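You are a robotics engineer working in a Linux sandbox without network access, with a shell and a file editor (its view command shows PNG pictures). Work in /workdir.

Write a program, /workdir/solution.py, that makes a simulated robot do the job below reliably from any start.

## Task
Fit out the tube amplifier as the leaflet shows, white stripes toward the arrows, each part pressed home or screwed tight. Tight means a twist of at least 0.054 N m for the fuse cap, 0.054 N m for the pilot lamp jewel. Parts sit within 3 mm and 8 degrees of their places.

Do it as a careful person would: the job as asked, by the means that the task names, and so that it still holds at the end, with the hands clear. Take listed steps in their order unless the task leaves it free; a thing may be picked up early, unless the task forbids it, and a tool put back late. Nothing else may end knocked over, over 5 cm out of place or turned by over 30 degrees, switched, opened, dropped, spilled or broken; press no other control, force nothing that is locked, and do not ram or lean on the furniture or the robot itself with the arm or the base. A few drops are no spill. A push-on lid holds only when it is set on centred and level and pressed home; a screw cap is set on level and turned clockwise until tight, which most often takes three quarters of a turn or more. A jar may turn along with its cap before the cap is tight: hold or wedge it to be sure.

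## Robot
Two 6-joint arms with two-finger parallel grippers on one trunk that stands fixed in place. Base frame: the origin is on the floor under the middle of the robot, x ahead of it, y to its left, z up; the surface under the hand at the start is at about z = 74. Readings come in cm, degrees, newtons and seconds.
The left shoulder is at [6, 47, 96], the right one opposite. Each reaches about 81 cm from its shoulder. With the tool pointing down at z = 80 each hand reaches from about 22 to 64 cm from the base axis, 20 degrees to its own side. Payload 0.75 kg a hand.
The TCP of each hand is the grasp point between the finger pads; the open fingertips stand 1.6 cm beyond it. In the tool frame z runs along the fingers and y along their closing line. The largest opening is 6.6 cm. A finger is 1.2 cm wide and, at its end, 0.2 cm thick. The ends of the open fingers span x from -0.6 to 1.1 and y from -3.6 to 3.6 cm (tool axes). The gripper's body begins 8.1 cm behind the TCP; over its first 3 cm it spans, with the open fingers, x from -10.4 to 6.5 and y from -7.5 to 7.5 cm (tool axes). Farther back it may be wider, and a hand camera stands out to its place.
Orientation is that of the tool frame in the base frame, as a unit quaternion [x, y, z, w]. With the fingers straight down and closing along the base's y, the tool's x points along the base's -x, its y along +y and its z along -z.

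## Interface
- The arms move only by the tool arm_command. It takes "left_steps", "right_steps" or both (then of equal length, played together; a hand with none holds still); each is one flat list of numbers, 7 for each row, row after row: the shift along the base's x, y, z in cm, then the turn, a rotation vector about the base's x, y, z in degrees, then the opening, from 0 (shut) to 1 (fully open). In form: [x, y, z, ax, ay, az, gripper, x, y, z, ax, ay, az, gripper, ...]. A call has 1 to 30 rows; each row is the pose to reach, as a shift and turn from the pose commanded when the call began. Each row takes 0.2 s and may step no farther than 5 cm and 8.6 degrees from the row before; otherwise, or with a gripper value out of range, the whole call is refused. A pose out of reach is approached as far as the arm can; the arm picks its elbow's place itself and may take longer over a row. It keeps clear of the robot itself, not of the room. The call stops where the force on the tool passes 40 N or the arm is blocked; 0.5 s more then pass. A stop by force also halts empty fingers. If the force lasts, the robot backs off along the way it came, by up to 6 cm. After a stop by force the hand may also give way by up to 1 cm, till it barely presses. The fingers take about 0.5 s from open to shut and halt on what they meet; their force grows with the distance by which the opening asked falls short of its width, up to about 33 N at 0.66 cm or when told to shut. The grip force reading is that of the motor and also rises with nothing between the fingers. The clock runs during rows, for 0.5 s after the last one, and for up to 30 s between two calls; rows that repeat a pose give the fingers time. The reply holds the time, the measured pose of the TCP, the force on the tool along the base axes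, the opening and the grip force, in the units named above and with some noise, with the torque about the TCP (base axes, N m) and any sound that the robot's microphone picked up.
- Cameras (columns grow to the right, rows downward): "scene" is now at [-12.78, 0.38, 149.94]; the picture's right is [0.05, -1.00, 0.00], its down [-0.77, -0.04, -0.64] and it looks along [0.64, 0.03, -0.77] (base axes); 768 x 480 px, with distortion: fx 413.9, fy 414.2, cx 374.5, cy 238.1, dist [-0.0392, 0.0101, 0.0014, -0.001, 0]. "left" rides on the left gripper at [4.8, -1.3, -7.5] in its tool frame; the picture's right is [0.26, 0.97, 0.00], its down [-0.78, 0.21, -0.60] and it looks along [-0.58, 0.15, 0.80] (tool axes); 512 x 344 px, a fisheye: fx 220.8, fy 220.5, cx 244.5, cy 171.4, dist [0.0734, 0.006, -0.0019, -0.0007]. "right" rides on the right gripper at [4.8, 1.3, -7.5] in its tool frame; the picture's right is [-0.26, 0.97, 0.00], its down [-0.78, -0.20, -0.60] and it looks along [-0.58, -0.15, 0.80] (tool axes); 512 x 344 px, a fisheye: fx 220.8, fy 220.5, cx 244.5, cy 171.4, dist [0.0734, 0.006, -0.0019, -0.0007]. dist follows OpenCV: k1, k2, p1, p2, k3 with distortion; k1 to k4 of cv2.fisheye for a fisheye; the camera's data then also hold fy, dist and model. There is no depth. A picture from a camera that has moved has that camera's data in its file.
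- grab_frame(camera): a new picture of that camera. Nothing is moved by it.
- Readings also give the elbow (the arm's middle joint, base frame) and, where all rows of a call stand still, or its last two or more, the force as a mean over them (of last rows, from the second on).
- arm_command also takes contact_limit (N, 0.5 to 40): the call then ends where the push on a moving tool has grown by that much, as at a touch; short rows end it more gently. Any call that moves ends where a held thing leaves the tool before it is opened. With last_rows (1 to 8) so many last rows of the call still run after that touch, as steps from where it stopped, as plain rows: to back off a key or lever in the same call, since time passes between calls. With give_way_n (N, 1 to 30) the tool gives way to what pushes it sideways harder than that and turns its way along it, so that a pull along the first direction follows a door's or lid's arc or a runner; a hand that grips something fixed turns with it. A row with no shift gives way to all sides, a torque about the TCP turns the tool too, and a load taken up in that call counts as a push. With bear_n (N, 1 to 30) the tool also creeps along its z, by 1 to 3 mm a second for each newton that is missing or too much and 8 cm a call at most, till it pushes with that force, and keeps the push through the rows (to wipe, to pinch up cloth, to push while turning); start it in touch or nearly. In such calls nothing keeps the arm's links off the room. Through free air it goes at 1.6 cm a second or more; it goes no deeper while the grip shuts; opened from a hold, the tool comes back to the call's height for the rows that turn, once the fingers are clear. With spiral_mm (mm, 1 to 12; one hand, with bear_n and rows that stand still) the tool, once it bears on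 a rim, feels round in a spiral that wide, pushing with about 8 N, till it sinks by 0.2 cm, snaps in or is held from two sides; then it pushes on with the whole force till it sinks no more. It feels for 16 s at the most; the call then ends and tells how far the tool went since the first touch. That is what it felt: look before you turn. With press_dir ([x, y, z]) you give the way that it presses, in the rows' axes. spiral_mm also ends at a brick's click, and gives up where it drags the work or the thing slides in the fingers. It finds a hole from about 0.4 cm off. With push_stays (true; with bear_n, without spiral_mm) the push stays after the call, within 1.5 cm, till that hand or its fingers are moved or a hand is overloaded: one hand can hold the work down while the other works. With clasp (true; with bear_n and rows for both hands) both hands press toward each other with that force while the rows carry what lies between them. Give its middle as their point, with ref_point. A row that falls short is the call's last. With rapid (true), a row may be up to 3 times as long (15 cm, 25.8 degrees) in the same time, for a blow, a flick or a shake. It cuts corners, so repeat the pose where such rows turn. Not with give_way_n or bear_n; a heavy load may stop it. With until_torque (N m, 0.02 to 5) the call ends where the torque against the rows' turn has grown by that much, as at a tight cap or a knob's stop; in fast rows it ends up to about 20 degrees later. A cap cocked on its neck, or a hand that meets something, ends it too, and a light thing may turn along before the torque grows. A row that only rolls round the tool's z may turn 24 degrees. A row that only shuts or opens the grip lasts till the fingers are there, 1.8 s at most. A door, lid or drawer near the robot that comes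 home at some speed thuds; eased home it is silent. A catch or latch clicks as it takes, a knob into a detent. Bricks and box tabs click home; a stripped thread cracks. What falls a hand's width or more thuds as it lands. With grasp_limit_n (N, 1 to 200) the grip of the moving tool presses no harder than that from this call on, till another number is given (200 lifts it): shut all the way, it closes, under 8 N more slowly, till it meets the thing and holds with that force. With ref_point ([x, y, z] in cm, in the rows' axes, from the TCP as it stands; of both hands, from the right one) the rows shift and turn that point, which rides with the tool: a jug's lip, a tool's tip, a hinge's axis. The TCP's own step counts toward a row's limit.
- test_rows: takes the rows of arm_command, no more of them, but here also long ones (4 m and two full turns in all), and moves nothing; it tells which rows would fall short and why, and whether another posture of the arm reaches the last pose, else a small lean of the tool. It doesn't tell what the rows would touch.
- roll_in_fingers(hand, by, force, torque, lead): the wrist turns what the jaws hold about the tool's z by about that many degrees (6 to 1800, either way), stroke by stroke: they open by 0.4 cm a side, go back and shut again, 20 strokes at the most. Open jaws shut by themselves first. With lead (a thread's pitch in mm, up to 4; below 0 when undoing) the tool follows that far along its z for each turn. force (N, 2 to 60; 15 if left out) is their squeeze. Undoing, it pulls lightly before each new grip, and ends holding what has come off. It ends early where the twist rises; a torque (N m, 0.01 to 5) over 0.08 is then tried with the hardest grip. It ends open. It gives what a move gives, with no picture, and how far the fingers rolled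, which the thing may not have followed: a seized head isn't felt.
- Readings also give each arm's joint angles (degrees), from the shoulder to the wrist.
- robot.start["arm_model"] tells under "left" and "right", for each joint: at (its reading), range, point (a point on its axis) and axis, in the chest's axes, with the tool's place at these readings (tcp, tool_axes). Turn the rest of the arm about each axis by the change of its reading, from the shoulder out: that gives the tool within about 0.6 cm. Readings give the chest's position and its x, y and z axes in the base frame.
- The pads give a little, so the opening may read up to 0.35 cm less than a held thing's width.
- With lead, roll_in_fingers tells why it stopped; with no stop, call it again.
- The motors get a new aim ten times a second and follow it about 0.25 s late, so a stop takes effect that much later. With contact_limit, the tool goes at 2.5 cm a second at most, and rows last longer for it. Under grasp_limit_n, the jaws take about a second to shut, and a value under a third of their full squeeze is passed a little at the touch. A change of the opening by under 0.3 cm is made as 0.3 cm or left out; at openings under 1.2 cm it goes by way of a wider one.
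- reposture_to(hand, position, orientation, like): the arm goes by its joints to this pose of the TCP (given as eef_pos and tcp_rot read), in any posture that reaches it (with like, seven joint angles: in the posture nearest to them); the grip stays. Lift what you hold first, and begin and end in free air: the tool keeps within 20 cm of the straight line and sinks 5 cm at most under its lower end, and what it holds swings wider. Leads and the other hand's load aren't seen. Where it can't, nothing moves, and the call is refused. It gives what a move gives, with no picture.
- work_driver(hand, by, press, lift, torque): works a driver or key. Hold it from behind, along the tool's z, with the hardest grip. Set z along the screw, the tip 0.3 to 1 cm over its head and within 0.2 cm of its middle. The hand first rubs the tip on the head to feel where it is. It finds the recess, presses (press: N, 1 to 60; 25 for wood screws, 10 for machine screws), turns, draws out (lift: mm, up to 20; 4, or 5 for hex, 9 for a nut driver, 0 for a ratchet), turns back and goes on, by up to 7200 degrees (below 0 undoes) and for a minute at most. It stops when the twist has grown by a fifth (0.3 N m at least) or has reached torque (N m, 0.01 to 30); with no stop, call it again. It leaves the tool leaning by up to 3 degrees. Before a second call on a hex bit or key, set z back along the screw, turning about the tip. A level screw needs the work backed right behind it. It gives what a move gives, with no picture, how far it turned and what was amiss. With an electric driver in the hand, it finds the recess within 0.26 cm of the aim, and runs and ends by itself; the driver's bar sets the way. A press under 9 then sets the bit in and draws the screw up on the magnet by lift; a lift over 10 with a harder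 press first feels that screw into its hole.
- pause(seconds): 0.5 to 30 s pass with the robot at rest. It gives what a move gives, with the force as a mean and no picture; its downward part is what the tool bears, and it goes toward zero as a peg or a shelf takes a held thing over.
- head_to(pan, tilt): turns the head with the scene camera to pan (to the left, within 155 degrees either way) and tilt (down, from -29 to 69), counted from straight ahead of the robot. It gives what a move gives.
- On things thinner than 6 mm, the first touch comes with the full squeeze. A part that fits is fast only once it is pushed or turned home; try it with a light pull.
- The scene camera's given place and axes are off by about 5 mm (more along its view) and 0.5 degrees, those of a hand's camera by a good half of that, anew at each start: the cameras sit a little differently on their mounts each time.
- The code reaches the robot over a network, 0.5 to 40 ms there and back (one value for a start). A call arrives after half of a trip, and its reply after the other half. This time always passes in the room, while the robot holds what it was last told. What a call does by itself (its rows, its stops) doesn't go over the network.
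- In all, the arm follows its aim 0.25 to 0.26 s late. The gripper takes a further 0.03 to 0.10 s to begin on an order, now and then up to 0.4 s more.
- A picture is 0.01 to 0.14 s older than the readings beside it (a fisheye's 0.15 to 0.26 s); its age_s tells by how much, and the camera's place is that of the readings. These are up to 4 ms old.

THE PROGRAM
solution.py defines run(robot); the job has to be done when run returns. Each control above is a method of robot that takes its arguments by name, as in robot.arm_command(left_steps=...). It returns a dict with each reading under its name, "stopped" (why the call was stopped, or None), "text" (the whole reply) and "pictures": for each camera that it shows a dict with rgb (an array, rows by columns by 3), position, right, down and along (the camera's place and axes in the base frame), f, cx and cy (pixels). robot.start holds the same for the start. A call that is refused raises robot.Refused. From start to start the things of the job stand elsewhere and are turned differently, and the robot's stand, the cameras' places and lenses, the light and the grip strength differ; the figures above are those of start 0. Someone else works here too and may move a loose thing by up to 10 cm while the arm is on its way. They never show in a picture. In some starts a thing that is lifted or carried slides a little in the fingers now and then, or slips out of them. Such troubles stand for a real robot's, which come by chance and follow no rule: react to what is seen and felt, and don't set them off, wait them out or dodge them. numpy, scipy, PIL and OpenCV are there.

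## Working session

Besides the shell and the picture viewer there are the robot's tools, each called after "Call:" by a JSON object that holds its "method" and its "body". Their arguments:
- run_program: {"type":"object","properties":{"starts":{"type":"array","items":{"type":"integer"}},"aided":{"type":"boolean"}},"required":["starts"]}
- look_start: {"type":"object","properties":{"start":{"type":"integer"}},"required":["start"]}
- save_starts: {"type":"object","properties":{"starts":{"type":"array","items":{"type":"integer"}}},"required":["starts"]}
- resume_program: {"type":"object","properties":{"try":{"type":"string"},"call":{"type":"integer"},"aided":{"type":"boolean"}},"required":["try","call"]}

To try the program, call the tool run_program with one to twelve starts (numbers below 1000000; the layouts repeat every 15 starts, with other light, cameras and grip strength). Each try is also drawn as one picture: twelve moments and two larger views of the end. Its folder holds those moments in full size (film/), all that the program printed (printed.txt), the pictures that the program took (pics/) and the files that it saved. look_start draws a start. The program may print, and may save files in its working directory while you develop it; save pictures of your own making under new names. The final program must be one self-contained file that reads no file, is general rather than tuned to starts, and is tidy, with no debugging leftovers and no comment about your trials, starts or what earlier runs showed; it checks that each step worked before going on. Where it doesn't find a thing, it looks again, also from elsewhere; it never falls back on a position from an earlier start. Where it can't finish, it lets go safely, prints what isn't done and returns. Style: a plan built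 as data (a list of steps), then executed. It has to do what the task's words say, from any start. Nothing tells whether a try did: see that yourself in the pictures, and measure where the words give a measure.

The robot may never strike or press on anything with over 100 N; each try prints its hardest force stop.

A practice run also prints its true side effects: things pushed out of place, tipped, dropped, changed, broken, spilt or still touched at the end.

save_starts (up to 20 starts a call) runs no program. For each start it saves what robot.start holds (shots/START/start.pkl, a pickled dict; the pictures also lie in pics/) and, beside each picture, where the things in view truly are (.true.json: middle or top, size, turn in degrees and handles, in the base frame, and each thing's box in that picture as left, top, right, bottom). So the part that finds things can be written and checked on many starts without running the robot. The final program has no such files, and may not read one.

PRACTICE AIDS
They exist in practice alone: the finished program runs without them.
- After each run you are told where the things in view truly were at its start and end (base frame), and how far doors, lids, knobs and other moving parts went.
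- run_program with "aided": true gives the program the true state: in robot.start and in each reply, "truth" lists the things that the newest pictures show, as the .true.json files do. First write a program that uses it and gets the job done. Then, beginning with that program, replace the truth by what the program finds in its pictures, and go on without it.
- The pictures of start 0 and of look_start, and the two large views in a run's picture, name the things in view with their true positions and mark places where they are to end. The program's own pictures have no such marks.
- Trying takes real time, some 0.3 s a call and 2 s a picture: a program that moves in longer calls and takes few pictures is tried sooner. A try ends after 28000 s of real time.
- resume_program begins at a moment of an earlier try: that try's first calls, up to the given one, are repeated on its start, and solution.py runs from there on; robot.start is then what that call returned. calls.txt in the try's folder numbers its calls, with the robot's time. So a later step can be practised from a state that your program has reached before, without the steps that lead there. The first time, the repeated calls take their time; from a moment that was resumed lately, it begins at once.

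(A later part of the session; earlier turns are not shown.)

```bash
cd /workdir; cat src/70_fitter.py
```

```text
# ---------------------------------------------------------------- doing the job

PARKED = (22.0, 51.0, 105.0)
HEAD_VIEWS = [(0, 48), (18, 52), (-18, 52), (0, 38)]  # pan and tilt in degrees
CALIBRATION_VIEWS = [  # the left tool's place in the chassis frame, its heading and lean in degrees
    ((-10, -6, 15), -20, 10), ((-8, -7, 12), -55, 5), ((-4, -9, 11), -45, 35), ((-13, -6, 12), 10, 30),
    ((-16, -4, 12), -30, -10), ((-15, -6, 11), -75, 20), ((-8, -9, 9), -10, 10), ((-12, -8, 15), -35, 40)]
SEARCH_VIEWS = [((28, 34, 99), 0), ((30, 12, 99), 0), ((46, 36, 101), 0), ((48, 30, 101), -50)]  # place, heading
STRIPE_HEADINGS = rad(np.arange(-150, 151, 15))
SURE_STRIPE = 9.0  # log-odds
HOPS = [(0, 0), (0, 0), (0, 0), (1, 0), (-1, 0), (0, 1), (0, -1)]  # where a part is aimed, try after try
FIRM, SLID = (0.08, 0.8), (0.45, 6.0)  # how far a part may have slid (cm) and tilted (degrees) in the fingers
COAXING_FORCE, PRESS_FORCE = 15.0, 35.0
SCREW_SQUEEZE = 12.0  # newtons: the fingers then slip at over twice the twist that counts as tight
SCREW_TURNS = (3.0, 5.0)  # the least and the most that the hand turns


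@dataclass
class Load:
    """A part in a hand: its pose in the tool frame as first known and as last seen, and where it came from."""
    part: Part
    grip: Grip
    taken: np.ndarray
    held: np.ndarray
    origin: np.ndarray
    watched: bool = False  # whether the other hand stands by to look at it

    @property
    def foot(self):
        return self.held[:3, 3]


def checked(moved, arm):
    if not moved:
        raise Trouble(f"the {arm.side} arm was stopped: {arm.reply['stopped']}")


def upright(frame):
    return pose(frame[:3, 3], rot_z(yaw_of(frame)))


class Fitter:
    """The robot at the bench."""

    def __init__(self, robot):
        self.robot, self.bench = robot, Bench()
        self.arms = [Arm(robot, side) for side in SHOULDERS]
        self.loads = {}
        self.attempts = []  # the moves made so far for the seat in hand

    # ------------------------------------------------------------ getting about

    def other(self, arm):
        return self.arms[arm is self.arms[0]]

    def travel(self, arm, goal, opening=None):
        """Bring the tool, with what it holds, to a pose from above."""
        load = self.loads.get(arm)
        points = hand_points(max(arm.opening, opening or 0))
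        if load:
            points = np.vstack([points, apply(load.held, hull_points(load.part.kind))])
        room = self.bench.room(load and load.part, self.other(arm))
        checked(arm.follow(find_way(arm, room, goal, points), 2, opening), arm)

    def lift(self, arm, height):
        checked(arm.line_to(raised(arm.tool, height), pace=0.7), arm)

    def park(self, arm):
        goal = tool_pose(np.multiply(PARKED, [1, arm.sign, 1]), 0)
        if norm(arm.tool[:3, 3] - goal[:3, 3]) > 5:
            self.travel(arm, goal)
        if arm.was_stopped:
            arm.swing_to(arm.joints)

    def clear_for(self, arm):
        self.park(self.other(arm))
        if arm in self.loads:
            self.loads[arm].watched = False
        elif arm.was_stopped:
            self.park(arm)

    # ------------------------------------------------------------ looking round

    def scene(self, pan, tilt):
        self.robot.head_to(pan=pan, tilt=tilt)
        return Picture(self.robot.grab_frame(camera="scene")["pictures"]["scene"])

    def set_up(self):
        """Find the chassis, and calibrate both arms on it."""
        bench, views = self.bench, []
        for arm in self.arms:
            arm.swing_to(arm.joints_for(tool_pose(np.multiply(PARKED, [1, arm.sign, 1]), 0)))
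        for view in HEAD_VIEWS:
            if bench.chassis is None:
                bench.chassis = find_chassis(self.scene(*view))
        if bench.chassis is None:
            raise Trouble("the chassis is not to be seen")
        for arm in self.arms:
            home, count = arm.tool, 0
            arm.line_to(tool_pose([42, 24 * arm.sign, 99], 0, rad(15)))
            for place, heading, lean in CALIBRATION_VIEWS:
                tool = tool_pose(apply(bench.chassis, np.multiply(place, [arm.sign, 1, 1])),
                                 arm.sign * rad(heading), rad(lean))
                while arm.joints_for(tool) is None:
                    tool[:2, 3] += 0.02 * (SHOULDERS[arm.side] - tool[:3, 3])[:2]
                checked(arm.line_to(tool), arm)
                picture = arm.look()
                fix = fix_on_chassis(picture, inverse(bench.chassis) @ picture.pose, 1.0, rad(3), 2.0 if count else 3.5)
                if fix is not None:
                    views.append((arm, picture.joints, fix))
                    bench.chassis, count = calibrate(views, bench.chassis), count + 1
            arm.line_to(raised(arm.tool, 4), home)
            if count < 5:
                raise Trouble(f"the {arm.side} hand's camera can't make out the chassis")

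    def survey(self):
        """Look for the parts that are not fitted yet: with the head, and if need be with the hands."""
        bench = self.bench
        for arm in self.arms:
            self.park(arm)
        bench.parts = [part for part in bench.parts if part.fitted or part.kind not in LOOSE_PARTS]
        for view in HEAD_VIEWS:
            picture = self.scene(*view)
            fix = fix_on_chassis(picture, inverse(bench.chassis) @ picture.pose, 0.5, rad(0.6), 2.0, bench.parts)
            if fix is not None:
                picture.pose = bench.chassis @ fix.camera
            if bench.search(picture):
                return
        for arm, (place, heading) in itertools.product(self.arms, SEARCH_VIEWS):
            self.clear_for(arm)
            self.travel(arm, tool_pose(np.multiply(place, [1, arm.sign, 1]), arm.sign * rad(heading), rad(-10)))
            if bench.search(arm.look()):
                return

    def inspect(self, arm, part):
        """Look at a part from ever new sides till its stripe is found; its neighbours' are noted on the way."""
        room, (radius, low, high) = self.bench.room(), part.kind.stripe
        views = {heading: vantage(arm, room, part.place + rot_z(heading) @ [-radius - 0.1, 0, (low + high) / 2],
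                                  heading, (12, 14, 16, 18, 21), (42, 52, 32, 62))
                 for heading in STRIPE_HEADINGS if part.certainty < SURE_STRIPE and heading not in part.viewed}
        views = {heading: tool for heading, tool in views.items() if tool is not None}
        while views and part.certainty < SURE_STRIPE:
            part.viewed.append(max(views, key=part.worth_of_view))
            self.travel(arm, views.pop(part.viewed[-1]), FULL_OPENING)
            picture = arm.look()
            for other in self.bench.waiting(part.kind):
                if self.bench.locate(other, [picture], 0.3):
                    other.frame = other.frame @ other.sight_stripe(other.frame, picture, self.bench.others(other))

    # ------------------------------------------------------------ taking and holding a part

    def take(self, arm, part, grip):
        """Grip a standing part."""
        bench = self.bench
        self.travel(arm, raised(grip.tool(part.place), grip.clear), grip.opening)
        pictures = [arm.look()]
        if not bench.locate(part, pictures, 0.5):
            bench.decoys.append((part.kind, part.place))
            raise Trouble(f"the {part.kind.name} is not where it was")
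        tool = grip.tool(part.place)
        arm.settle(raised(tool, grip.clear - 0.5), grip.pad, across=0.25, height=0.6, tries=3)
        checked(arm.line_to(raised(tool, 1.0), pace=0.8), arm)
        pictures.append(arm.look())
        if not bench.locate(part, pictures[1:], 0.15) or not bench.locate(part, pictures, 0.1):
            raise Trouble(f"the {part.kind.name} is not between the fingers")
        tool = grip.tool(part.place)
        arm.settle(raised(tool, 0.8), grip.pad, across=0.15, height=0.45, tries=3)
        arm.lower(tool, grip.pad, step=0.45)
        arm.settle(tool, grip.pad, across=0.12, height=0.2, tries=3)
        held = self.close_on(arm, part.frame, grip)
        self.loads[arm] = Load(part, grip, held, held, upright(arm.tool @ held))

    @staticmethod
    def close_on(arm, frame, grip):
        """Shut the fingers on a part that has this pose; tells its pose in the tool frame, as they centre it."""
        arm.shut()
        if not -0.5 < arm.opening - grip.width < 0.3:
            raise Trouble(f"the fingers did not close on the {grip.kind.name}")
        held = inverse(arm.tool) @ frame
        held[1, 3] = 0.0
        held[:3, :3] = rot_vec(np.cross(held[:3, 2], held[:3, 2] * [1, 0, 1])) @ held[:3, :3]
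        return held

    def side_look(self, arm):
        """A picture of the held part by the other hand, across the holding hand's view; None if it can't get one."""
        load, helper = self.loads[arm], self.other(arm)
        if not load.watched:
            room, foot = self.bench.room(load.part, arm), apply(arm.tool, load.foot)
            sideways = yaw_of(arm.tool) + np.outer(rad([90, 75, 105, 60, 120, 45, 135]), [1, -1]).ravel()
            views = (vantage(helper, room, foot, heading, [distance], (28, 20, 36, 14))
                     for distance in (19, 22, 25, 28) for heading in sideways if helper.sign * np.sin(heading) < 0.3)
            tool = next((view for view in views if view is not None), None)
            if tool is None:
                return None
            self.travel(helper, tool, FULL_OPENING)
            load.watched = True
        picture = helper.look()
        picture.hands.append((arm.tool, arm.opening))
        return picture

    def fit_load(self, arm, pictures, slide, tilt):
        """The held part's pose, if it may have slid (cm) and tilted (degrees) so much, and how well that fits."""
        load, across = self.loads[arm], arm.tool[:3, 1]
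        guess = arm.tool @ load.taken
        axis = guess[:3, 2]
        ahead, pivot = np.cross(across, axis), -load.grip.height * axis
        freedom = ([np.r_[shift, 0, 0, 0] for shift in (0.1 * across, slide * ahead, slide * axis)]
                   + [np.r_[np.cross(turn, pivot), turn] for turn in (rad(tilt) * across, rad(0.7) * ahead)])
        return fit_part(load.part.kind, guess, pictures, freedom, self.bench.others(load.part))[:2]

    def view_load(self, arm, in_doubt=False):
        """See how the part lies in the hand, from two sides if in doubt. Tells where the chassis is seen."""
        load, pictures = self.loads[arm], [arm.look()]
        kind, chassis = load.part.kind, self.bench.chassis_in(pictures[0])
        (frame, score), (slid, slid_score) = (self.fit_load(arm, pictures, *play) for play in (FIRM, SLID))
        side = self.side_look(arm) if in_doubt or slid_score > score + 0.08 else None
        if side is not None:
            side.pose = chassis @ inverse(self.bench.chassis_in(side)) @ side.pose
            (frame, score), (slid, slid_score) = (self.fit_load(arm, pictures + [side], *play) for play in (FIRM, SLID))
        if slid_score > score + (0.08 if side is None else 0.02):
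            frame, score, load.taken = slid, slid_score, inverse(arm.tool) @ slid
        if score < 0.22:
            raise Trouble(f"the {kind.name} is not to be seen in the hand")
        load.held = inverse(arm.tool) @ frame
        if kind.stripe:
            turn = load.part.sight_stripe(frame, pictures[0], self.bench.others(load.part))
            load.taken, load.held, load.origin = load.taken @ turn, load.held @ turn, load.origin @ turn
        return chassis

    def let_go(self, arm):
        """Open the fingers and rise clear of the part, which stays as it stands."""
        load = self.loads.pop(arm)
        load.part.frame = upright(arm.tool @ load.held)
        arm.open_to(load.grip.opening)
        self.lift(arm, load.grip.clear)

    def enter(self, arm, hole, depth, push=0.0):
        """Lower the held part into a hole of this depth, helped by a push (N); on meeting the rim, aim anew.

        hole gives the part's pose in it from where the chassis is seen. Tells that pose.
        """
        load, chassis = self.loads[arm], self.bench.chassis
        kind = load.part.kind

        def aim():
            tool = hole(chassis) @ inverse(load.held)
            if arm.joints_for(tool) is None or self.bench.room(load.part).clearance(tool, load.grip.width) < -0.3:
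                raise Trouble(f"the {kind.name} can't be set in with this grip")
            return tool

        for _ in range(3):
            self.clear_for(arm)
            self.travel(arm, raised(aim(), depth + 2.5))
            chassis = self.view_load(arm)
            if norm(difference(aim(), arm.tool)[3:]) < rad(12):
                break
        for count, hop in enumerate(HOPS):
            checked(arm.line_to(raised(aim(), depth + 1.6), pace=0.5), arm)
            arm.settle(raised(aim(), depth + 1.3), load.foot, across=0.2, tries=2)
            chassis = self.view_load(arm, in_doubt=count > 0 or kind is FUSE)
            tool = pose(0.13 * rot_z(load.grip.heading) @ [*hop, 0]) @ aim()
            if norm(difference(tool, arm.tool)[3:]) > rad(2):
                checked(arm.line_to(raised(tool, depth + 1.6), pace=0.5), arm)
            arm.settle(raised(tool, depth + 0.9), load.foot, tries=8)
            height = arm.lower(tool, load.foot, depth, max(0.35, depth / 10))
            if push and 0.52 * depth < height < depth + 0.1 and norm(arm.aside_of(tool, load.foot)) < 0.25:
                arm.press(load.foot, push)
                height = arm.height_over(tool, load.foot)
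            if height < 0.52 * depth and norm(arm.aside_of(tool, load.foot)) < 0.6:
                return hole(chassis)
            arm.relax()
            self.lift(arm, depth + 1.0 - height)
        raise Trouble(f"the {kind.name} does not find its seat")

    def put_back(self, arm):
        """Stand the held part where it came from."""
        load = self.loads[arm]
        depth = RACK_Z - load.part.kind.stand
        self.clear_for(arm)
        if load.part.kind in LOOSE_PARTS:
            self.travel(arm, raised(load.origin, 2) @ inverse(load.held))
            arm.lower(raised(load.origin, -0.2) @ inverse(load.held), load.foot)
        elif norm(apply(arm.tool, load.foot) - load.origin[:3, 3]) < 0.5 * depth:
            arm.lower(load.origin @ inverse(load.held), load.foot, depth)
        else:
            self.enter(arm, lambda _: load.origin, depth)
        arm.relax()
        self.let_go(arm)
        load.part.frame[2, 3] = load.part.kind.stand

    def turn_in_place(self, arm, angle):
        """Turn the held part where it stands, and let go of it."""
        load = self.loads[arm]
        axis, start = pose(load.origin[:3, 3]), arm.tool
        turns = [axis @ pose(turn=rot_z(turn)) @ inverse(axis) for turn in np.linspace(0, angle, 30)]
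        checked(arm.line_to(*[turn @ start for turn in turns], pace=1.4, push=2), arm)
        load.origin = turns[-1] @ load.origin
        self.put_back(arm)
        load.part.doubt_stripe()

    # ------------------------------------------------------------ fastening a part

    def press_home(self, arm, seat):
        """Press the held part till it snaps in. If it doesn't, let it right itself and grip it afresh."""
        load = self.loads[arm]
        kind, grip = load.part.kind, load.grip
        for attempt in range(3):
            if arm.heard_snap:
                return
            if attempt:
                height = apply(arm.tool, load.foot)[2] - seat[2, 3]
                if height > 0.4:
                    break
                frame = raised(upright(seat), 0.1)
                arm.open_to(grip.opening)
                arm.line_to(frame @ inverse(load.taken), pace=0.5)
                arm.settle(frame @ inverse(load.taken), grip.pad, across=0.1, height=0.3)
                load.held = self.close_on(arm, frame, grip)
            arm.press(load.foot, PRESS_FORCE)
        if not arm.heard_snap:
            load.part.doubt_stripe()
            raise Trouble(f"the {kind.name} does not snap in")

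    def screw_down(self, arm, seat):
        """Turn the held part clockwise, stroke by stroke, till the twist has risen and the fingers slip on it."""
        load = self.loads[arm]
        grip, foot, room = load.grip, seat[:3, 3] - 0.5 * load.part.kind.short * UP, self.bench.room(load.part)
        first, last = (stroke_end(arm, room, grip, foot, way) for way in (1, -1))
        start, turned, twists = 0.0, 0.0, []
        while turned < 2 * np.pi * SCREW_TURNS[1] and len(twists) < 90:
            arm.shut(SCREW_SQUEEZE)
            before = arm.tool
            if abs(arm.opening - grip.width) < 0.3:
                arm.line_to(*[grip.tool(foot, turn) for turn in np.arange(start, last - 0.01, -rad(6))], push=3)
            twists.append(arm.twist)
            stroke = wrap(yaw_of(before) - yaw_of(arm.tool))
            turned += stroke
            arm.relax()
            if turned > 2 * np.pi * SCREW_TURNS[0] and np.mean(twists[-4:]) > np.mean(twists[:4]) + 0.04:
                return
            arm.open_to(grip.opening)
            arm.line_to(*[grip.tool(foot, turn) for turn in np.arange(first, start - stroke - 0.05, -rad(6))[::-1]])
            arm.settle(grip.tool(foot, first), grip.pad, across=0.1, height=0.12, tries=4)
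            start = first

    def is_seated(self, arm, part):
        """Whether a hand that has just let go of a part sees it in its seat."""
        picture = arm.look()
        seat = self.bench.chassis_in(picture) @ inverse(self.bench.chassis) @ part.frame
        freedom = np.diag([0.04, 0.04, 0.2, rad(1), rad(1), 0])[:5]
        floor = PLATE_Z + part.kind.rim if part.kind is FUSE else 0.0
        return fit_part(part.kind, seat, [picture], freedom, self.bench.others(part), floor)[1] > 0.3

    def check(self, arm, part):
        """See that a part sits in its seat; if the first look leaves doubt, look again from higher up."""
        for _ in range(3):
            if self.is_seated(arm, part):
                return
            self.lift(arm, 1.5)
        self.bench.parts.remove(part)
        raise Trouble(f"the {part.kind.name} is not to be seen in its seat")

    # ------------------------------------------------------------ one part from start to end

    def choose(self, kind, seat):
        """The arm and the move by which a part of this kind gets to its seat most easily."""
        bench, best = self.bench, (None, Move(np.inf, None, None, 0))
        parts = bench.waiting(kind)
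        if not parts:
            raise Trouble(f"no {kind.name} is to be seen")
        for arm in sorted(self.arms, key=lambda arm: norm(SHOULDERS[arm.side] - parts[0].place)):
            if best[1].cost < np.inf:
                break
            self.clear_for(arm)
            for part in parts if kind.stripe else []:
                self.inspect(arm, part)
            at_seat = grip_costs(arm, bench.room(), kind, raised(seat, kind.short)[:3, 3])
            if kind.fastening == "screw":
                at_seat = with_strokes(at_seat)
            for part in parts:
                at_part = grip_costs(arm, bench.room(part), kind, part.place) + self.misgivings(part)
                best = min(best, (arm, plan_move(part, at_part, at_seat, seat)), key=lambda entry: entry[1].cost)
        if best[0] is None:
            raise Trouble(f"no {kind.name} can be brought to its place")
        return best

    def misgivings(self, part):
        """Costs by lean and heading for a part with a doubtful stripe, and for grips like those that failed."""
        costs = 0.5 * max(0, SURE_STRIPE - part.certainty) if part.kind.stripe else 0.0
        for place, grip in self.attempts:
            if norm(place - part.place) < 2:
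                unlike = ((LEANS[:, None] - grip.lean) / rad(12)) ** 2 + (wrap(HEADINGS - grip.heading) / rad(20)) ** 2
                costs = costs + 1 + 3 * np.exp(-unlike)
        return costs

    def fetch(self, kind, seat):
        """Take a part for a seat, turning it first if need be. Tells the arm, and the yaw that it gets there."""
        for _ in range(4):
            arm, move = self.choose(kind, seat)
            self.attempts.append((move.part.place, move.grip))
            self.take(arm, move.part, move.grip)
            if not move.in_place:
                self.lift(arm, 3.0)
                return arm, yaw_of(seat) if kind.stripe else yaw_of(move.part.frame) + move.turn
            self.turn_in_place(arm, move.turn)
            self.attempts.pop()
        raise Trouble(f"the {kind.name} can't be turned to suit")

    def fit(self, kind, spot):
        """Fit a part of a kind at a spot of the chassis."""
        chassis = self.bench.chassis
        arm, yaw = self.fetch(kind, chassis @ pose([*spot[:2], kind.home]))
        load, seat = self.loads[arm], pose([*spot[:2], kind.home], rot_z(yaw - yaw_of(chassis)))
        arm.sounds.clear()
        try:
            seen = self.enter(arm, lambda chassis: chassis @ raised(seat, kind.short),
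                              kind.rim - kind.home - kind.short, COAXING_FORCE * (kind.fastening == "snap"))
        except Trouble:
            load.part.doubt_stripe()
            raise
        if kind.fastening == "snap":
            self.press_home(arm, seen)
        elif kind.fastening == "screw":
            load.grip.heading = yaw_of(arm.tool) + np.pi
            self.screw_down(arm, seen)
        self.let_go(arm)
        load.part.frame, load.part.fitted = chassis @ seat, True
        self.clear_for(arm)
        self.check(arm, load.part)
        self.attempts.clear()

    def free_hands(self):
        """Put back what the hands hold, and open them."""
        for arm in self.arms:
            if arm.grip == 0:
                arm.relax()
            if arm in self.loads and arm.opening > 0.5 * self.loads[arm].grip.width:
                self.lift(arm, 2)
                self.put_back(arm)
            elif arm.grip == 0:
                self.loads.pop(arm, None)
                arm.open_to(arm.opening + 1.2)

    def recover(self):
        self.free_hands()
        self.survey()
```

```bash
cd /workdir; cat src/80_plan.py dev/trace.py dev/go_on.py dev/harness.py dev/e30.py dev/t32.py
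```

```text
# ---------------------------------------------------------------- the plan
# The leaflet's steps in their order; within a step, the far seats come first.

PLAN = [
    [(POWER, OCTALS[3]), (POWER, OCTALS[2]), (POWER, OCTALS[1]), (POWER, OCTALS[0])],
    [(RECTIFIER, OCTALS[4]), (CAPACITOR, OCTALS[5]), (CAPACITOR, OCTALS[6])],
    [(FUSE, FUSE_HOLDER), (PREAMP, NOVALS[2]), (PREAMP, NOVALS[1]), (PREAMP, NOVALS[0])],
    [(FUSE_CAP, FUSE_HOLDER), (SHIELD, NOVALS[2]), (SHIELD, NOVALS[1]), (SHIELD, NOVALS[0])],
    [(JEWEL, LAMP), (KNOB, SHAFTS[0]), (KNOB, SHAFTS[1]), (KNOB, SHAFTS[2])],
]
TRIES = 5


def attempt(robot, action, *arguments):
    """Carry out an action; False, with the reason printed, if it doesn't work out."""
    try:
        action(*arguments)
    except (Trouble, robot.Refused) as trouble:
        print(f"{action.__name__}: {trouble}")
        return False
    return True


def execute(fitter, plan):
    """Work through the plan, up to the first step that can't be finished; tells the fittings that are left."""
    robot, left = fitter.robot, [fitting for step in plan for fitting in step]
    for step in plan:
        for fitting in step:
            for _ in range(TRIES):
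                if attempt(robot, fitter.fit, *fitting):
                    left.remove(fitting)
                    break
                if not any(attempt(robot, fitter.recover) for _ in range(2)):
                    return left
        if any(fitting in left for fitting in step):
            break
    return left


def run(robot):
    fitter = Fitter(robot)
    ready = attempt(robot, fitter.set_up) and attempt(robot, fitter.survey)
    left = execute(fitter, PLAN) if ready else [fitting for step in PLAN for fitting in step]
    if ready:
        attempt(robot, fitter.free_hands)
        for arm in fitter.arms:
            attempt(robot, fitter.park, arm)
    for kind, spot in left:
        print(f"Not done: the {kind.name} at {spot[0]:.1f}, {spot[1]:.1f} cm from the middle of the chassis.")
    if not left:
        print("All parts are fitted.")

# ---- development tracing (never part of the final program)
import pickle as _pk, base64 as _b64, copy as _copy
KINDS=(POWER,RECTIFIER,CAPACITOR,PREAMP,FUSE,FUSE_CAP,SHIELD,JEWEL,KNOB)
def kind_named(n): return [k for k in KINDS if k.name==n][0]
TN={POWER:'power',RECTIFIER:'rectif',CAPACITOR:'capac',PREAMP:'preamp',SHIELD:'shield',KNOB:'knob',FUSE:'fuse',FUSE_CAP:'fuse cap',JEWEL:'jewel'}
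class _P(_pk.Pickler):
    def persistent_id(s,o):
        if isinstance(o,Kind): return ('kind',o.name)
        if isinstance(o,type) and o.__name__ in('Fitter','Bench','Part','Arm','Load','Grip','Move','Picture'): return ('class',o.__name__)
        if type(o).__name__=='_Rec': return ('robot',0)
def freeze(o):
    import io; f=io.BytesIO(); _P(f,2).dump(o); return f.getvalue()
def thaw(b,robot=None):
    import io; u=_pk.Unpickler(io.BytesIO(b))
    class U(_pk.Unpickler):
        def persistent_load(s,i): return kind_named(i[1]) if i[0]=='kind' else globals()[i[1]] if i[0]=='class' else robot
    return U(io.BytesIO(b)).load()
F=None
def snap(tag):
    for a in F.arms: a.reply={**a.reply,'pictures':{},'truth':None}
    F.robot.note('snap',(tag,freeze(F)))
def say(*a): print('[%d]'%F.robot.n,*a)
def truth_local(kind,near):
    """true foot place in the chassis frame, yaw, tilt"""
    T=F.robot.truth or []; c=[t for t in T if 'chassis' in t['name']]
    if c: F.true_c=pose([*c[0]['centre'][:2],PLATE_Z],rot_z(rad(c[0]['yaw'])))
    if not hasattr(F,'true_c'): return ''
    w=apply(F.true_c,near); ts=[t for t in T if TN[kind] in t['name'] and norm(np.array(t['centre'][:2])-w[:2])<3]
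    if not ts: return ''
    t=ts[0]; l=apply(inverse(F.true_c),[*t['centre'][:2],t['foot_top_z'][0]])
    return 'TRUE d %s yaw %.0f tilt %s'%(l-near,np.degrees(wrap(rad(t['yaw'])-yaw_of(F.true_c))),t['tilt'])
def _wrap(cls,name,before=None,after=None):
    old=getattr(cls,name) if cls else globals()[name]
    def new(*a,**k):
        if before: before(*a,**k)
        r=old(*a,**k)
        if after: after(r,*a,**k)
        return r
    new.__name__=name
    if cls: setattr(cls,name,new)
    else: globals()[name]=new
FITS=[]; FIXES=[]
def _init(r,s,robot):
    global F; F=s
def loc(frame,C=None):
    L=inverse(F.bench.chassis if C is None else C)@frame
    return '%s yaw %.1f tilt %s'%(L[:3,3],np.degrees(yaw_of(L)),np.degrees(L[:2,2]).round(1))
def _fit(s,kind,spot): say('=====',kind.name,spot[:2]); snap(('fit',kind.name,spot))
def _choose(r,s,kind,seat):
    a,m=r; g=m.grip; say('choose',a.side,m.part.place,'cost %.1f h %.1f lean %.0f head %.0f turn %.0f'%(m.cost,g.height,*np.degrees([g.lean,g.heading,m.turn])),'sure %.1f views %d'%(m.part.certainty,len(m.part.viewed)) if kind.stripe else '','TWIST'*m.in_place)
def _locate(r,s,part,pictures,spread):
    if spread==0.3: return
    L=inverse(s.chassis)@part.frame; say(' locate',len(pictures),r,'%.2f'%FITS[-1][1],part.place[:2],truth_local(part.kind,L[:3,3]))
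    F.robot.note('locate',(part.kind.name,part.frame,r,FITS[-1][1]))
def _stripe(r,s,frame,p,others):
    if s in [l.part for l in F.loads.values()]: say('  stripe %.0f turn %.0f sure %.1f'%(np.degrees(wrap(yaw_of(frame@r)-yaw_of(F.bench.chassis))),np.degrees(yaw_of(r)),s.certainty))
    F.robot.note('stripe',(s.kind.name,frame,r,[(o.kind.name,o.frame) for o in others]))
def _view(r,s,arm,in_doubt=False):
    l=s.loads[arm]; W=arm.tool@l.held; L=inverse(r)@W; k=len(FITS)-s.nfits; fs=FITS[-k:]
    say(' view',None,'fits',' '.join('%.2f'%f[1] for f in fs[-2:]),'moved',W[:3,3]-apply(arm.tool,s.first[:3,3]),'own %.2f %.2f'%(fs[0][1],fs[1][1]) if k>2 else '','marks',[f and f.marks for f in FIXES[-k//2:]],'at',loc(W,r),truth_local(l.part.kind,L[:3,3]))
    F.robot.note('view',(l.part.kind.name,W,arm.tool@l.taken,r,FITS[-2][:2],FITS[-1][:2]))
    F.robot.note('view2',(l.part.kind.name,[(p.n,p.pose,p.hands) for p in PICS[-1]],GUESS[-1],[f[:2] for f in fs],[(o.kind.name,o.frame) for o in s.bench.others(l.part)]))
def _lower(r,a,tool,point,*x,**k): say(' lower h %.2f off'%r,(apply(a.tool,point)-apply(tool,point))[:2],'rot',np.degrees(difference(a.tool,tool)[3:]).round(1),'F',a.reply[a.side+'_wrist_force'])
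def _press(r,a,point,*x,**k): say(' pressed',loc(a.tool@F.loads[a].held),a.sounds)
def _check(r,s,arm,part):
    W,S,sc=FITS[-1][0],GUESS[-1],FITS[-1][1]
    say(' END fit %.2f'%sc,W[:3,3]-S[:3,3],'tilt %.1f'%np.degrees(norm(W[:2,2])),'marks',FIXES[-1] and FIXES[-1].marks,truth_local(part.kind,apply(inverse(s.bench.chassis),part.place)))
    F.robot.note('check',(part.kind.name,W,S,sc))
def _took(r,s,arm,part,grip):
    s.first=s.loads[arm].held; say(' took opening %.2f of %.2f'%(arm.opening,grip.width),'pad off',apply(arm.tool,grip.pad)-part.place-grip.height*UP)
def _line(r,a,*tools,**k):
    if k.get('push')==3:
        l=F.loads[a]; say('  stroke head %.0f twist %.3f open %.2f'%(np.degrees(wrap(yaw_of(a.tool)+np.pi)),a.twist,a.opening),'pad off',apply(a.tool,l.grip.pad)-apply(tools[-1],l.grip.pad),'' if r else 'STOP')
GUESS=[]; PICS=[None]
_wrap(Fitter,'__init__',None,_init); _wrap(Fitter,'fit',_fit); _wrap(Fitter,'choose',None,_choose); _wrap(Bench,'locate',None,_locate)
_wrap(None,'fit_part',lambda k,g,p,*a,**kw:(GUESS.append(g),PICS.__setitem__(0,p)),lambda r,*a,**k:FITS.append(r)); _wrap(None,'fix_on_chassis',None,lambda r,*a,**k:FIXES.append(r)); _wrap(Part,'sight_stripe',None,_stripe)
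_wrap(Fitter,'view_load',lambda s,*a,**k:setattr(s,'nfits',len(FITS)),_view); _wrap(Arm,'lower',None,_lower); _wrap(Arm,'press',None,_press); _wrap(Fitter,'is_seated',None,_check)
_wrap(Fitter,'take',None,_took); _wrap(Arm,'line_to',None,_line); _wrap(Fitter,'recover',lambda s:snap(('recover',)))
_wrap(Fitter,'put_back',lambda s,a:say('put back'))
_wrap(Fitter,'survey',None,lambda r,s:say('survey',len(s.bench.parts),s.bench.chassis[:2,3],[(p.kind.name[:6],p.place[:2].round(1).tolist()) for p in s.bench.parts if p.kind in LOOSE_PARTS and not p.fitted]))
_wrap(Arm,'look',None,lambda r,a:(setattr(r,'n',F.robot.n),F.robot.note('look',(a.side,r.pose,r.hands))))
def resumed(robot):
    global F; F=thaw(_b64.b64decode(min(STATES,key=lambda e:norm(np.array(e[0])-np.r_[robot.start['left_eef_pos'],robot.start['right_eef_pos']]))[1]),robot)
    for a in F.arms: a.take(robot.start)
    return F
def rest_of_plan(f): return [[(k,s) for k,s in st if not any(p.fitted and p.kind is k and norm(apply(inverse(f.bench.chassis),p.place)[:2]-s[:2])<1 for p in f.bench.parts)] for st in PLAN]

_execute=execute
def execute(fitter,plan):
    return [f for st in plan for f in _execute(fitter,[st])]


# ---- development harness
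import pickle as _pickle, traceback as _tb, time as _time, zlib as _zlib
np.set_printoptions(precision=2,suppress=True,linewidth=200)
class _Rec:
    def __init__(s,r):
        s._r=r; s.start=r.start; s.Refused=r.Refused; s.n=0; s.truth=r.start.get('truth'); s.f=open('log.pkl','wb'); s._put('start',{},r.start)
    def _put(s,name,kw,rep):
        rep=dict(rep); rep['pictures']={c:{**p,'rgb':None} for c,p in rep.get('pictures',{}).items()}
        _pickle.dump((s.n,name,kw,rep),s.f); s.f.flush()
    def note(s,name,obj): _pickle.dump((s.n,'note:'+name,None,obj),s.f); s.f.flush()
    def __getattr__(s,name):
        def f(**kw):
            s.n+=1; rep=getattr(s._r,name)(**kw); s._put(name,kw,rep)
            if name!='grab_frame' and extras(rep).replace('stops so far','').count(':')>int('stops so far' in rep['text']) and 'truth' not in extras(rep): print('   [%d]'%s.n,extras(rep)[:300])
            if 'truth' in rep: s.truth=rep['truth']
            return rep
        return f
    def __reduce__(s): return (int,())
def extras(rep):
    std=('eef_pos','tcp_rot','wrist_force','moment','opening','finger_force','joint angles','elbow','chest','head pan','clock','joints allow','mean force')
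    return ' | '.join(l for l in rep['text'].split('\n') if not any(k in l.split(':')[0] for k in std))
_run=run
def run(robot):
    r=_Rec(robot); t=_time.time()
    try: _run(r)
    except Exception: _tb.print_exc(file=__import__('sys').stdout)
    print('real time %.0f, cpu %.0f, calls %d'%(_time.time()-t,_time.process_time(),r.n))

def _run0(robot):
    f=resumed(robot); left=execute(f,[[(FUSE,FUSE_HOLDER)]]); print(len(left),"left")
    for a in f.arms: f.park(a)
run=_run0
from logs import *
rows=[]
for a in sys.argv[1:]:
  run,n0,n1=(a.split(':')+['0','9999'])[:3]; R=Run(run)
  for n,(kn,ps,G,fs,oth) in R.notes('view2'):
    if int(n0)<=n<=int(n1) and len(ps)>1:
        k=KINDS[kn]; W=[r for m,r in R.notes('view') if m==n][0][1]; ims=[]
        for m,P,H in ps:
            p=R.pic(m); p.pose=P; p.hands=H; s=(4 if k is FUSE else 1)*(1 if not ims else 2); ims.append(overlay(p,k,W,s,150,both=True))
        ims.append(cv2.resize(canvas(p,1),(446,300))); rows.append(np.hstack(ims)); cv2.putText(rows[-1],'%s %d'%(run,n),(5,15),0,.5,(0,255,255))
cv2.imwrite('/workdir/v/a.png',np.vstack(rows))
```

```bash
cd /workdir/dev; python3 t32.py 030_start62 031_start60; cat ../runs/030_start62/printed.txt | cut -c1-260; cat ../runs/031_start60/printed.txt | cut -c1-260; cat logs.py
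```

```text
[0] ===== fuse (5.8, -4.4)
[0] choose right [ 61.47 -22.01  74.4 ] cost 1.4 h 2.9 lean 36 head -30 turn 60  
[2]  locate 1 True 0.59 [ 61.61 -21.9 ] TRUE d [ 0.12 -0.25  0.  ] yaw -15 tilt 0
[4]  locate 1 True 0.52 [ 61.7  -21.95] TRUE d [ 0.06 -0.34  0.  ] yaw -15 tilt 0
[4]  locate 2 True 0.56 [ 61.69 -21.95] TRUE d [ 0.06 -0.33  0.  ] yaw -15 tilt 0
[7]  lower h -0.09 off [-0.09 -0.04] rot [-0.1  0.  -0.6] F [-8.3, -7.1, 4.3]
[8]  took opening 0.49 of 0.58 pad off [-0.1  -0.   -0.09]
[11]  view None fits 0.49 0.52 moved [-0.07 -0.04 -0.07]  marks [12] at [ 5.84 -4.41  4.5 ] yaw 144.9 tilt [0.  0.2] TRUE d [ 0.02 -0.13  0.1 ] yaw 45 tilt 0
[15]  view None fits 0.38 0.46 moved [-0.63 -0.26  0.08] own 0.37 0.45 marks [16, 21] at [ 5.99 -4.97  3.86] yaw 145.0 tilt [-1.9  4.4] TRUE d [-0.14  0.33 -0.36] yaw 44 tilt 0
[24]  lower h 1.62 off [0.08 0.1 ] rot [0.  0.1 0.2] F [2.5, 3.6, 8.9]
[29]  view None fits 0.36 0.46 moved [-1.02 -0.46  0.57] own 0.20 0.54 marks [9, None] at [ 6.   -4.85  4.17] yaw 144.5 tilt [-0.1  1.7] TRUE d [-0.3   0.73 -0.57] yaw 44 tilt 5
[39]  lower h 0.08 off [ 0.34 -0.1 ] rot [-0.4  0.1  0.2] F [-6.0, -10.8, 3.8]
[43]  END fit 0.38 [ 0.   -0.    0.03] tilt 0.3 marks None TRUE d [-0.2  1.2  0. ] yaw 43 tilt 0
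0 left
real time 76, cpu 2, calls 45
[0] ===== fuse (5.8, -4.4)
[0] choose right [ 63.41 -20.36  74.4 ] cost 0.5 h 2.9 lean 24 head 24 turn 0  
[2]  locate 1 True 0.64 [ 63.7  -20.42] TRUE d [ 0.12 -0.23  0.  ] yaw 2 tilt 0
[5]  locate 1 True 0.60 [ 63.71 -20.41] TRUE d [ 0.13 -0.25  0.  ] yaw 2 tilt 0
[5]  locate 2 True 0.61 [ 63.7  -20.41] TRUE d [ 0.13 -0.24  0.  ] yaw 2 tilt 0
[8]  lower h 0.10 off [0.05 0.04] rot [0.3 0.2 0.1] F [-5.6, -2.2, 3.3]
[9]  took opening 0.49 of 0.58 pad off [0.09 0.04 0.09]
[13]  view None fits 0.50 0.53 moved [-0.01  0.05 -0.01]  marks [25] at [ 5.8  -4.38  4.65] yaw 89.0 tilt [0.5 0.3] TRUE d [ 0.02 -0.12 -0.05] yaw 3 tilt 0
[17]  view None fits 0.57 0.56 moved [ 0.08  0.05 -0.08] own 0.49 0.63 marks [28, 18] at [ 5.89 -4.45  3.45] yaw 89.1 tilt [-0.3  0.1] TRUE d [-0.07 -0.25 -0.05] yaw 3 tilt 1
[25]  lower h 0.08 off [0.03 0.06] rot [-0.7 -0.3 -0.1] F [-0.3, 0.8, 5.7]
[29]  END fit 0.55 [ 0.02 -0.03  0.12] tilt 1.3 marks None TRUE d [ 0.02 -0.1   0.  ] yaw 3 tilt 0
0 left
real time 52, cpu 2, calls 31
import sys,pickle,glob,os; sys.path.insert(0,'/workdir/dev')
from lib import *; from mont import mont
np.set_printoptions(precision=2,suppress=True,linewidth=220)
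def load(run):
    f=open(f'/workdir/runs/{run}/log.pkl','rb'); out=[]
    while True:
        try: out.append(pickle.load(f))
        except EOFError: return out
def picfiles(run,cam):
    return sorted(glob.glob(f'/workdir/runs/{run}/pics/*_{cam}.png'),key=lambda a:int(os.path.basename(a).split('_')[0]))
def pictures(run,log=None):
    """call number -> Picture"""
    log=log or load(run); out={}; fs={c:picfiles(run,c) for c in ('left','right','scene')}; k={c:0 for c in fs}
    if not log[0][3]['pictures']:
        for c in fs: k[c]=len(fs[c])-sum(c in r.get('pictures',{}) for n,nm,kw,r in log if not nm.startswith('note'))
    for n,name,kw,rep in log:
        if name.startswith('note'): continue
        if 'left_eef_pos' in rep: last=rep
        for c,p in rep.get('pictures',{}).items():
            if k[c]>=len(fs[c]): continue
            out[(n,c) if name=='start' else n]=(c,p,fs[c][k[c]],last); k[c]+=1
    return out
def getpic(e):
    c,p,f=e[:3]; P=Picture({**p,'rgb':cv2.imread(f)[...,::-1]}); P.cam=c; P.file=f; return P
def readpose(rep,h): return pose(rep[h+'_eef_pos'],Rotation.from_quat(rep[h+'_tcp_rot']).as_matrix())
class FakeRobot:
    def __init__(s,start): s.start=start
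def arms_of(log,n=None):
    st=[r for k,nm,kw,r in log if nm=='note:state' and (n is None or k<=n)][-1]; arms={}
    for s in st[0]:
        a=arms[s]=Arm.__new__(Arm); a.side=s; a.sign=1 if s=='left' else -1
        a.errors,a.mount,a.aim,a.way=st[0][s][:4]; a.sounds=[]; a.take(log[0][3])
    return (arms,)+tuple(st[1:])
def posed(e,arms):
    p=getpic(e); a=arms[p.cam]; a.take(e[3]); p.joints=a.joints; p.opening=a.opening; p.tool=a.tool_at(p.joints); p.pose=p.tool@a.camera_in_tool(); p.hands=[(p.tool,p.opening)]; return p
def canvas(p,s=3,gamma=0.7):
    im=np.clip(255*(p.rgb[...,::-1]/255.)**gamma,0,255).astype(np.uint8); return cv2.resize(im,None,fx=s,fy=s,interpolation=cv2.INTER_CUBIC)
def draw(im,px,s=3,col=(0,255,0),closed=False):
    cv2.polylines(im,[np.round(((np.asarray(px)+.5)*s-.5)*16).astype(np.int32)],closed,col,1,cv2.LINE_AA,4)
def ring(r,z,n=40):
    a=np.linspace(0,2*np.pi,n); return np.c_[r*np.cos(a),r*np.sin(a),z+0*a]
def truth_at(log,n):
    return [r for k,nm,kw,r in log if k<=n and not nm.startswith('note') and 'truth' in r][-1]['truth']

def crop(im,p,pt,half,s):
    u,v=p.project(np.array(pt,float)); u=int(np.clip(u*s,0,im.shape[1]));v=int(np.clip(v*s,0,im.shape[0])); im=cv2.copyMakeBorder(im,half,half,half,half,0); return im[v:v+2*half,u:u+2*half].copy()
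def overlay(p,kind,F,s=5,half=200,gamma=0.75,both=False):
    im=canvas(p,s,gamma); raw=im.copy(); pcs=apply(F,edges_of(kind,apply(inverse(F),p.pose[:3,3])))
    hid=np.zeros(len(pcs),bool)
    for t,o in p.hands: hid|=behind_fingers(p,pcs,t,o).any(axis=1)
    for c,h in zip(pcs,hid): draw(im,p.project(c[1:3]),s,(0,0,255) if h else (0,255,0))
    c=apply(F,[0,0,kind.height/2])
    return np.hstack([crop(raw,p,c,half,s),crop(im,p,c,half,s)]) if both else crop(im,p,c,half,s)

from types import SimpleNamespace as NS
KINDS={k.name:k for k in (POWER,RECTIFIER,CAPACITOR,PREAMP,FUSE,FUSE_CAP,SHIELD,JEWEL,KNOB)}
TN={POWER:'power',RECTIFIER:'rectif',CAPACITOR:'capac',PREAMP:'preamp',SHIELD:'shield',KNOB:'knob',FUSE:'fuse',FUSE_CAP:'fuse cap',JEWEL:'jewel'}
class Run:
    def __init__(s,run):
        s.name=run=run if '_' in run else [os.path.basename(r) for r in glob.glob('/workdir/runs/*_start'+run)][-1]
        s.log=load(run); s.P=pictures(run,s.log); s.looks={n:r for n,nm,k,r in s.log if nm=='note:look'}
        s.replies={n:r for n,nm,k,r in s.log if not nm.startswith('note')}
    def notes(s,name): return [(n,r) for n,nm,k,r in s.log if nm=='note:'+name]
    def pic(s,n):
        p=getpic(s.P[n])
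        if n in s.looks: _,p.pose,p.hands=s.looks[n]; p.tool,p.opening=p.hands[0]
        return p
    def truth(s,n,kind,place):
        ts=[t for t in s.replies[n].get('truth',[]) if TN[kind] in t['name'] and norm(np.array(t['centre'][:2])-place[:2])<2.5]
        return ts[0] if ts else None
```

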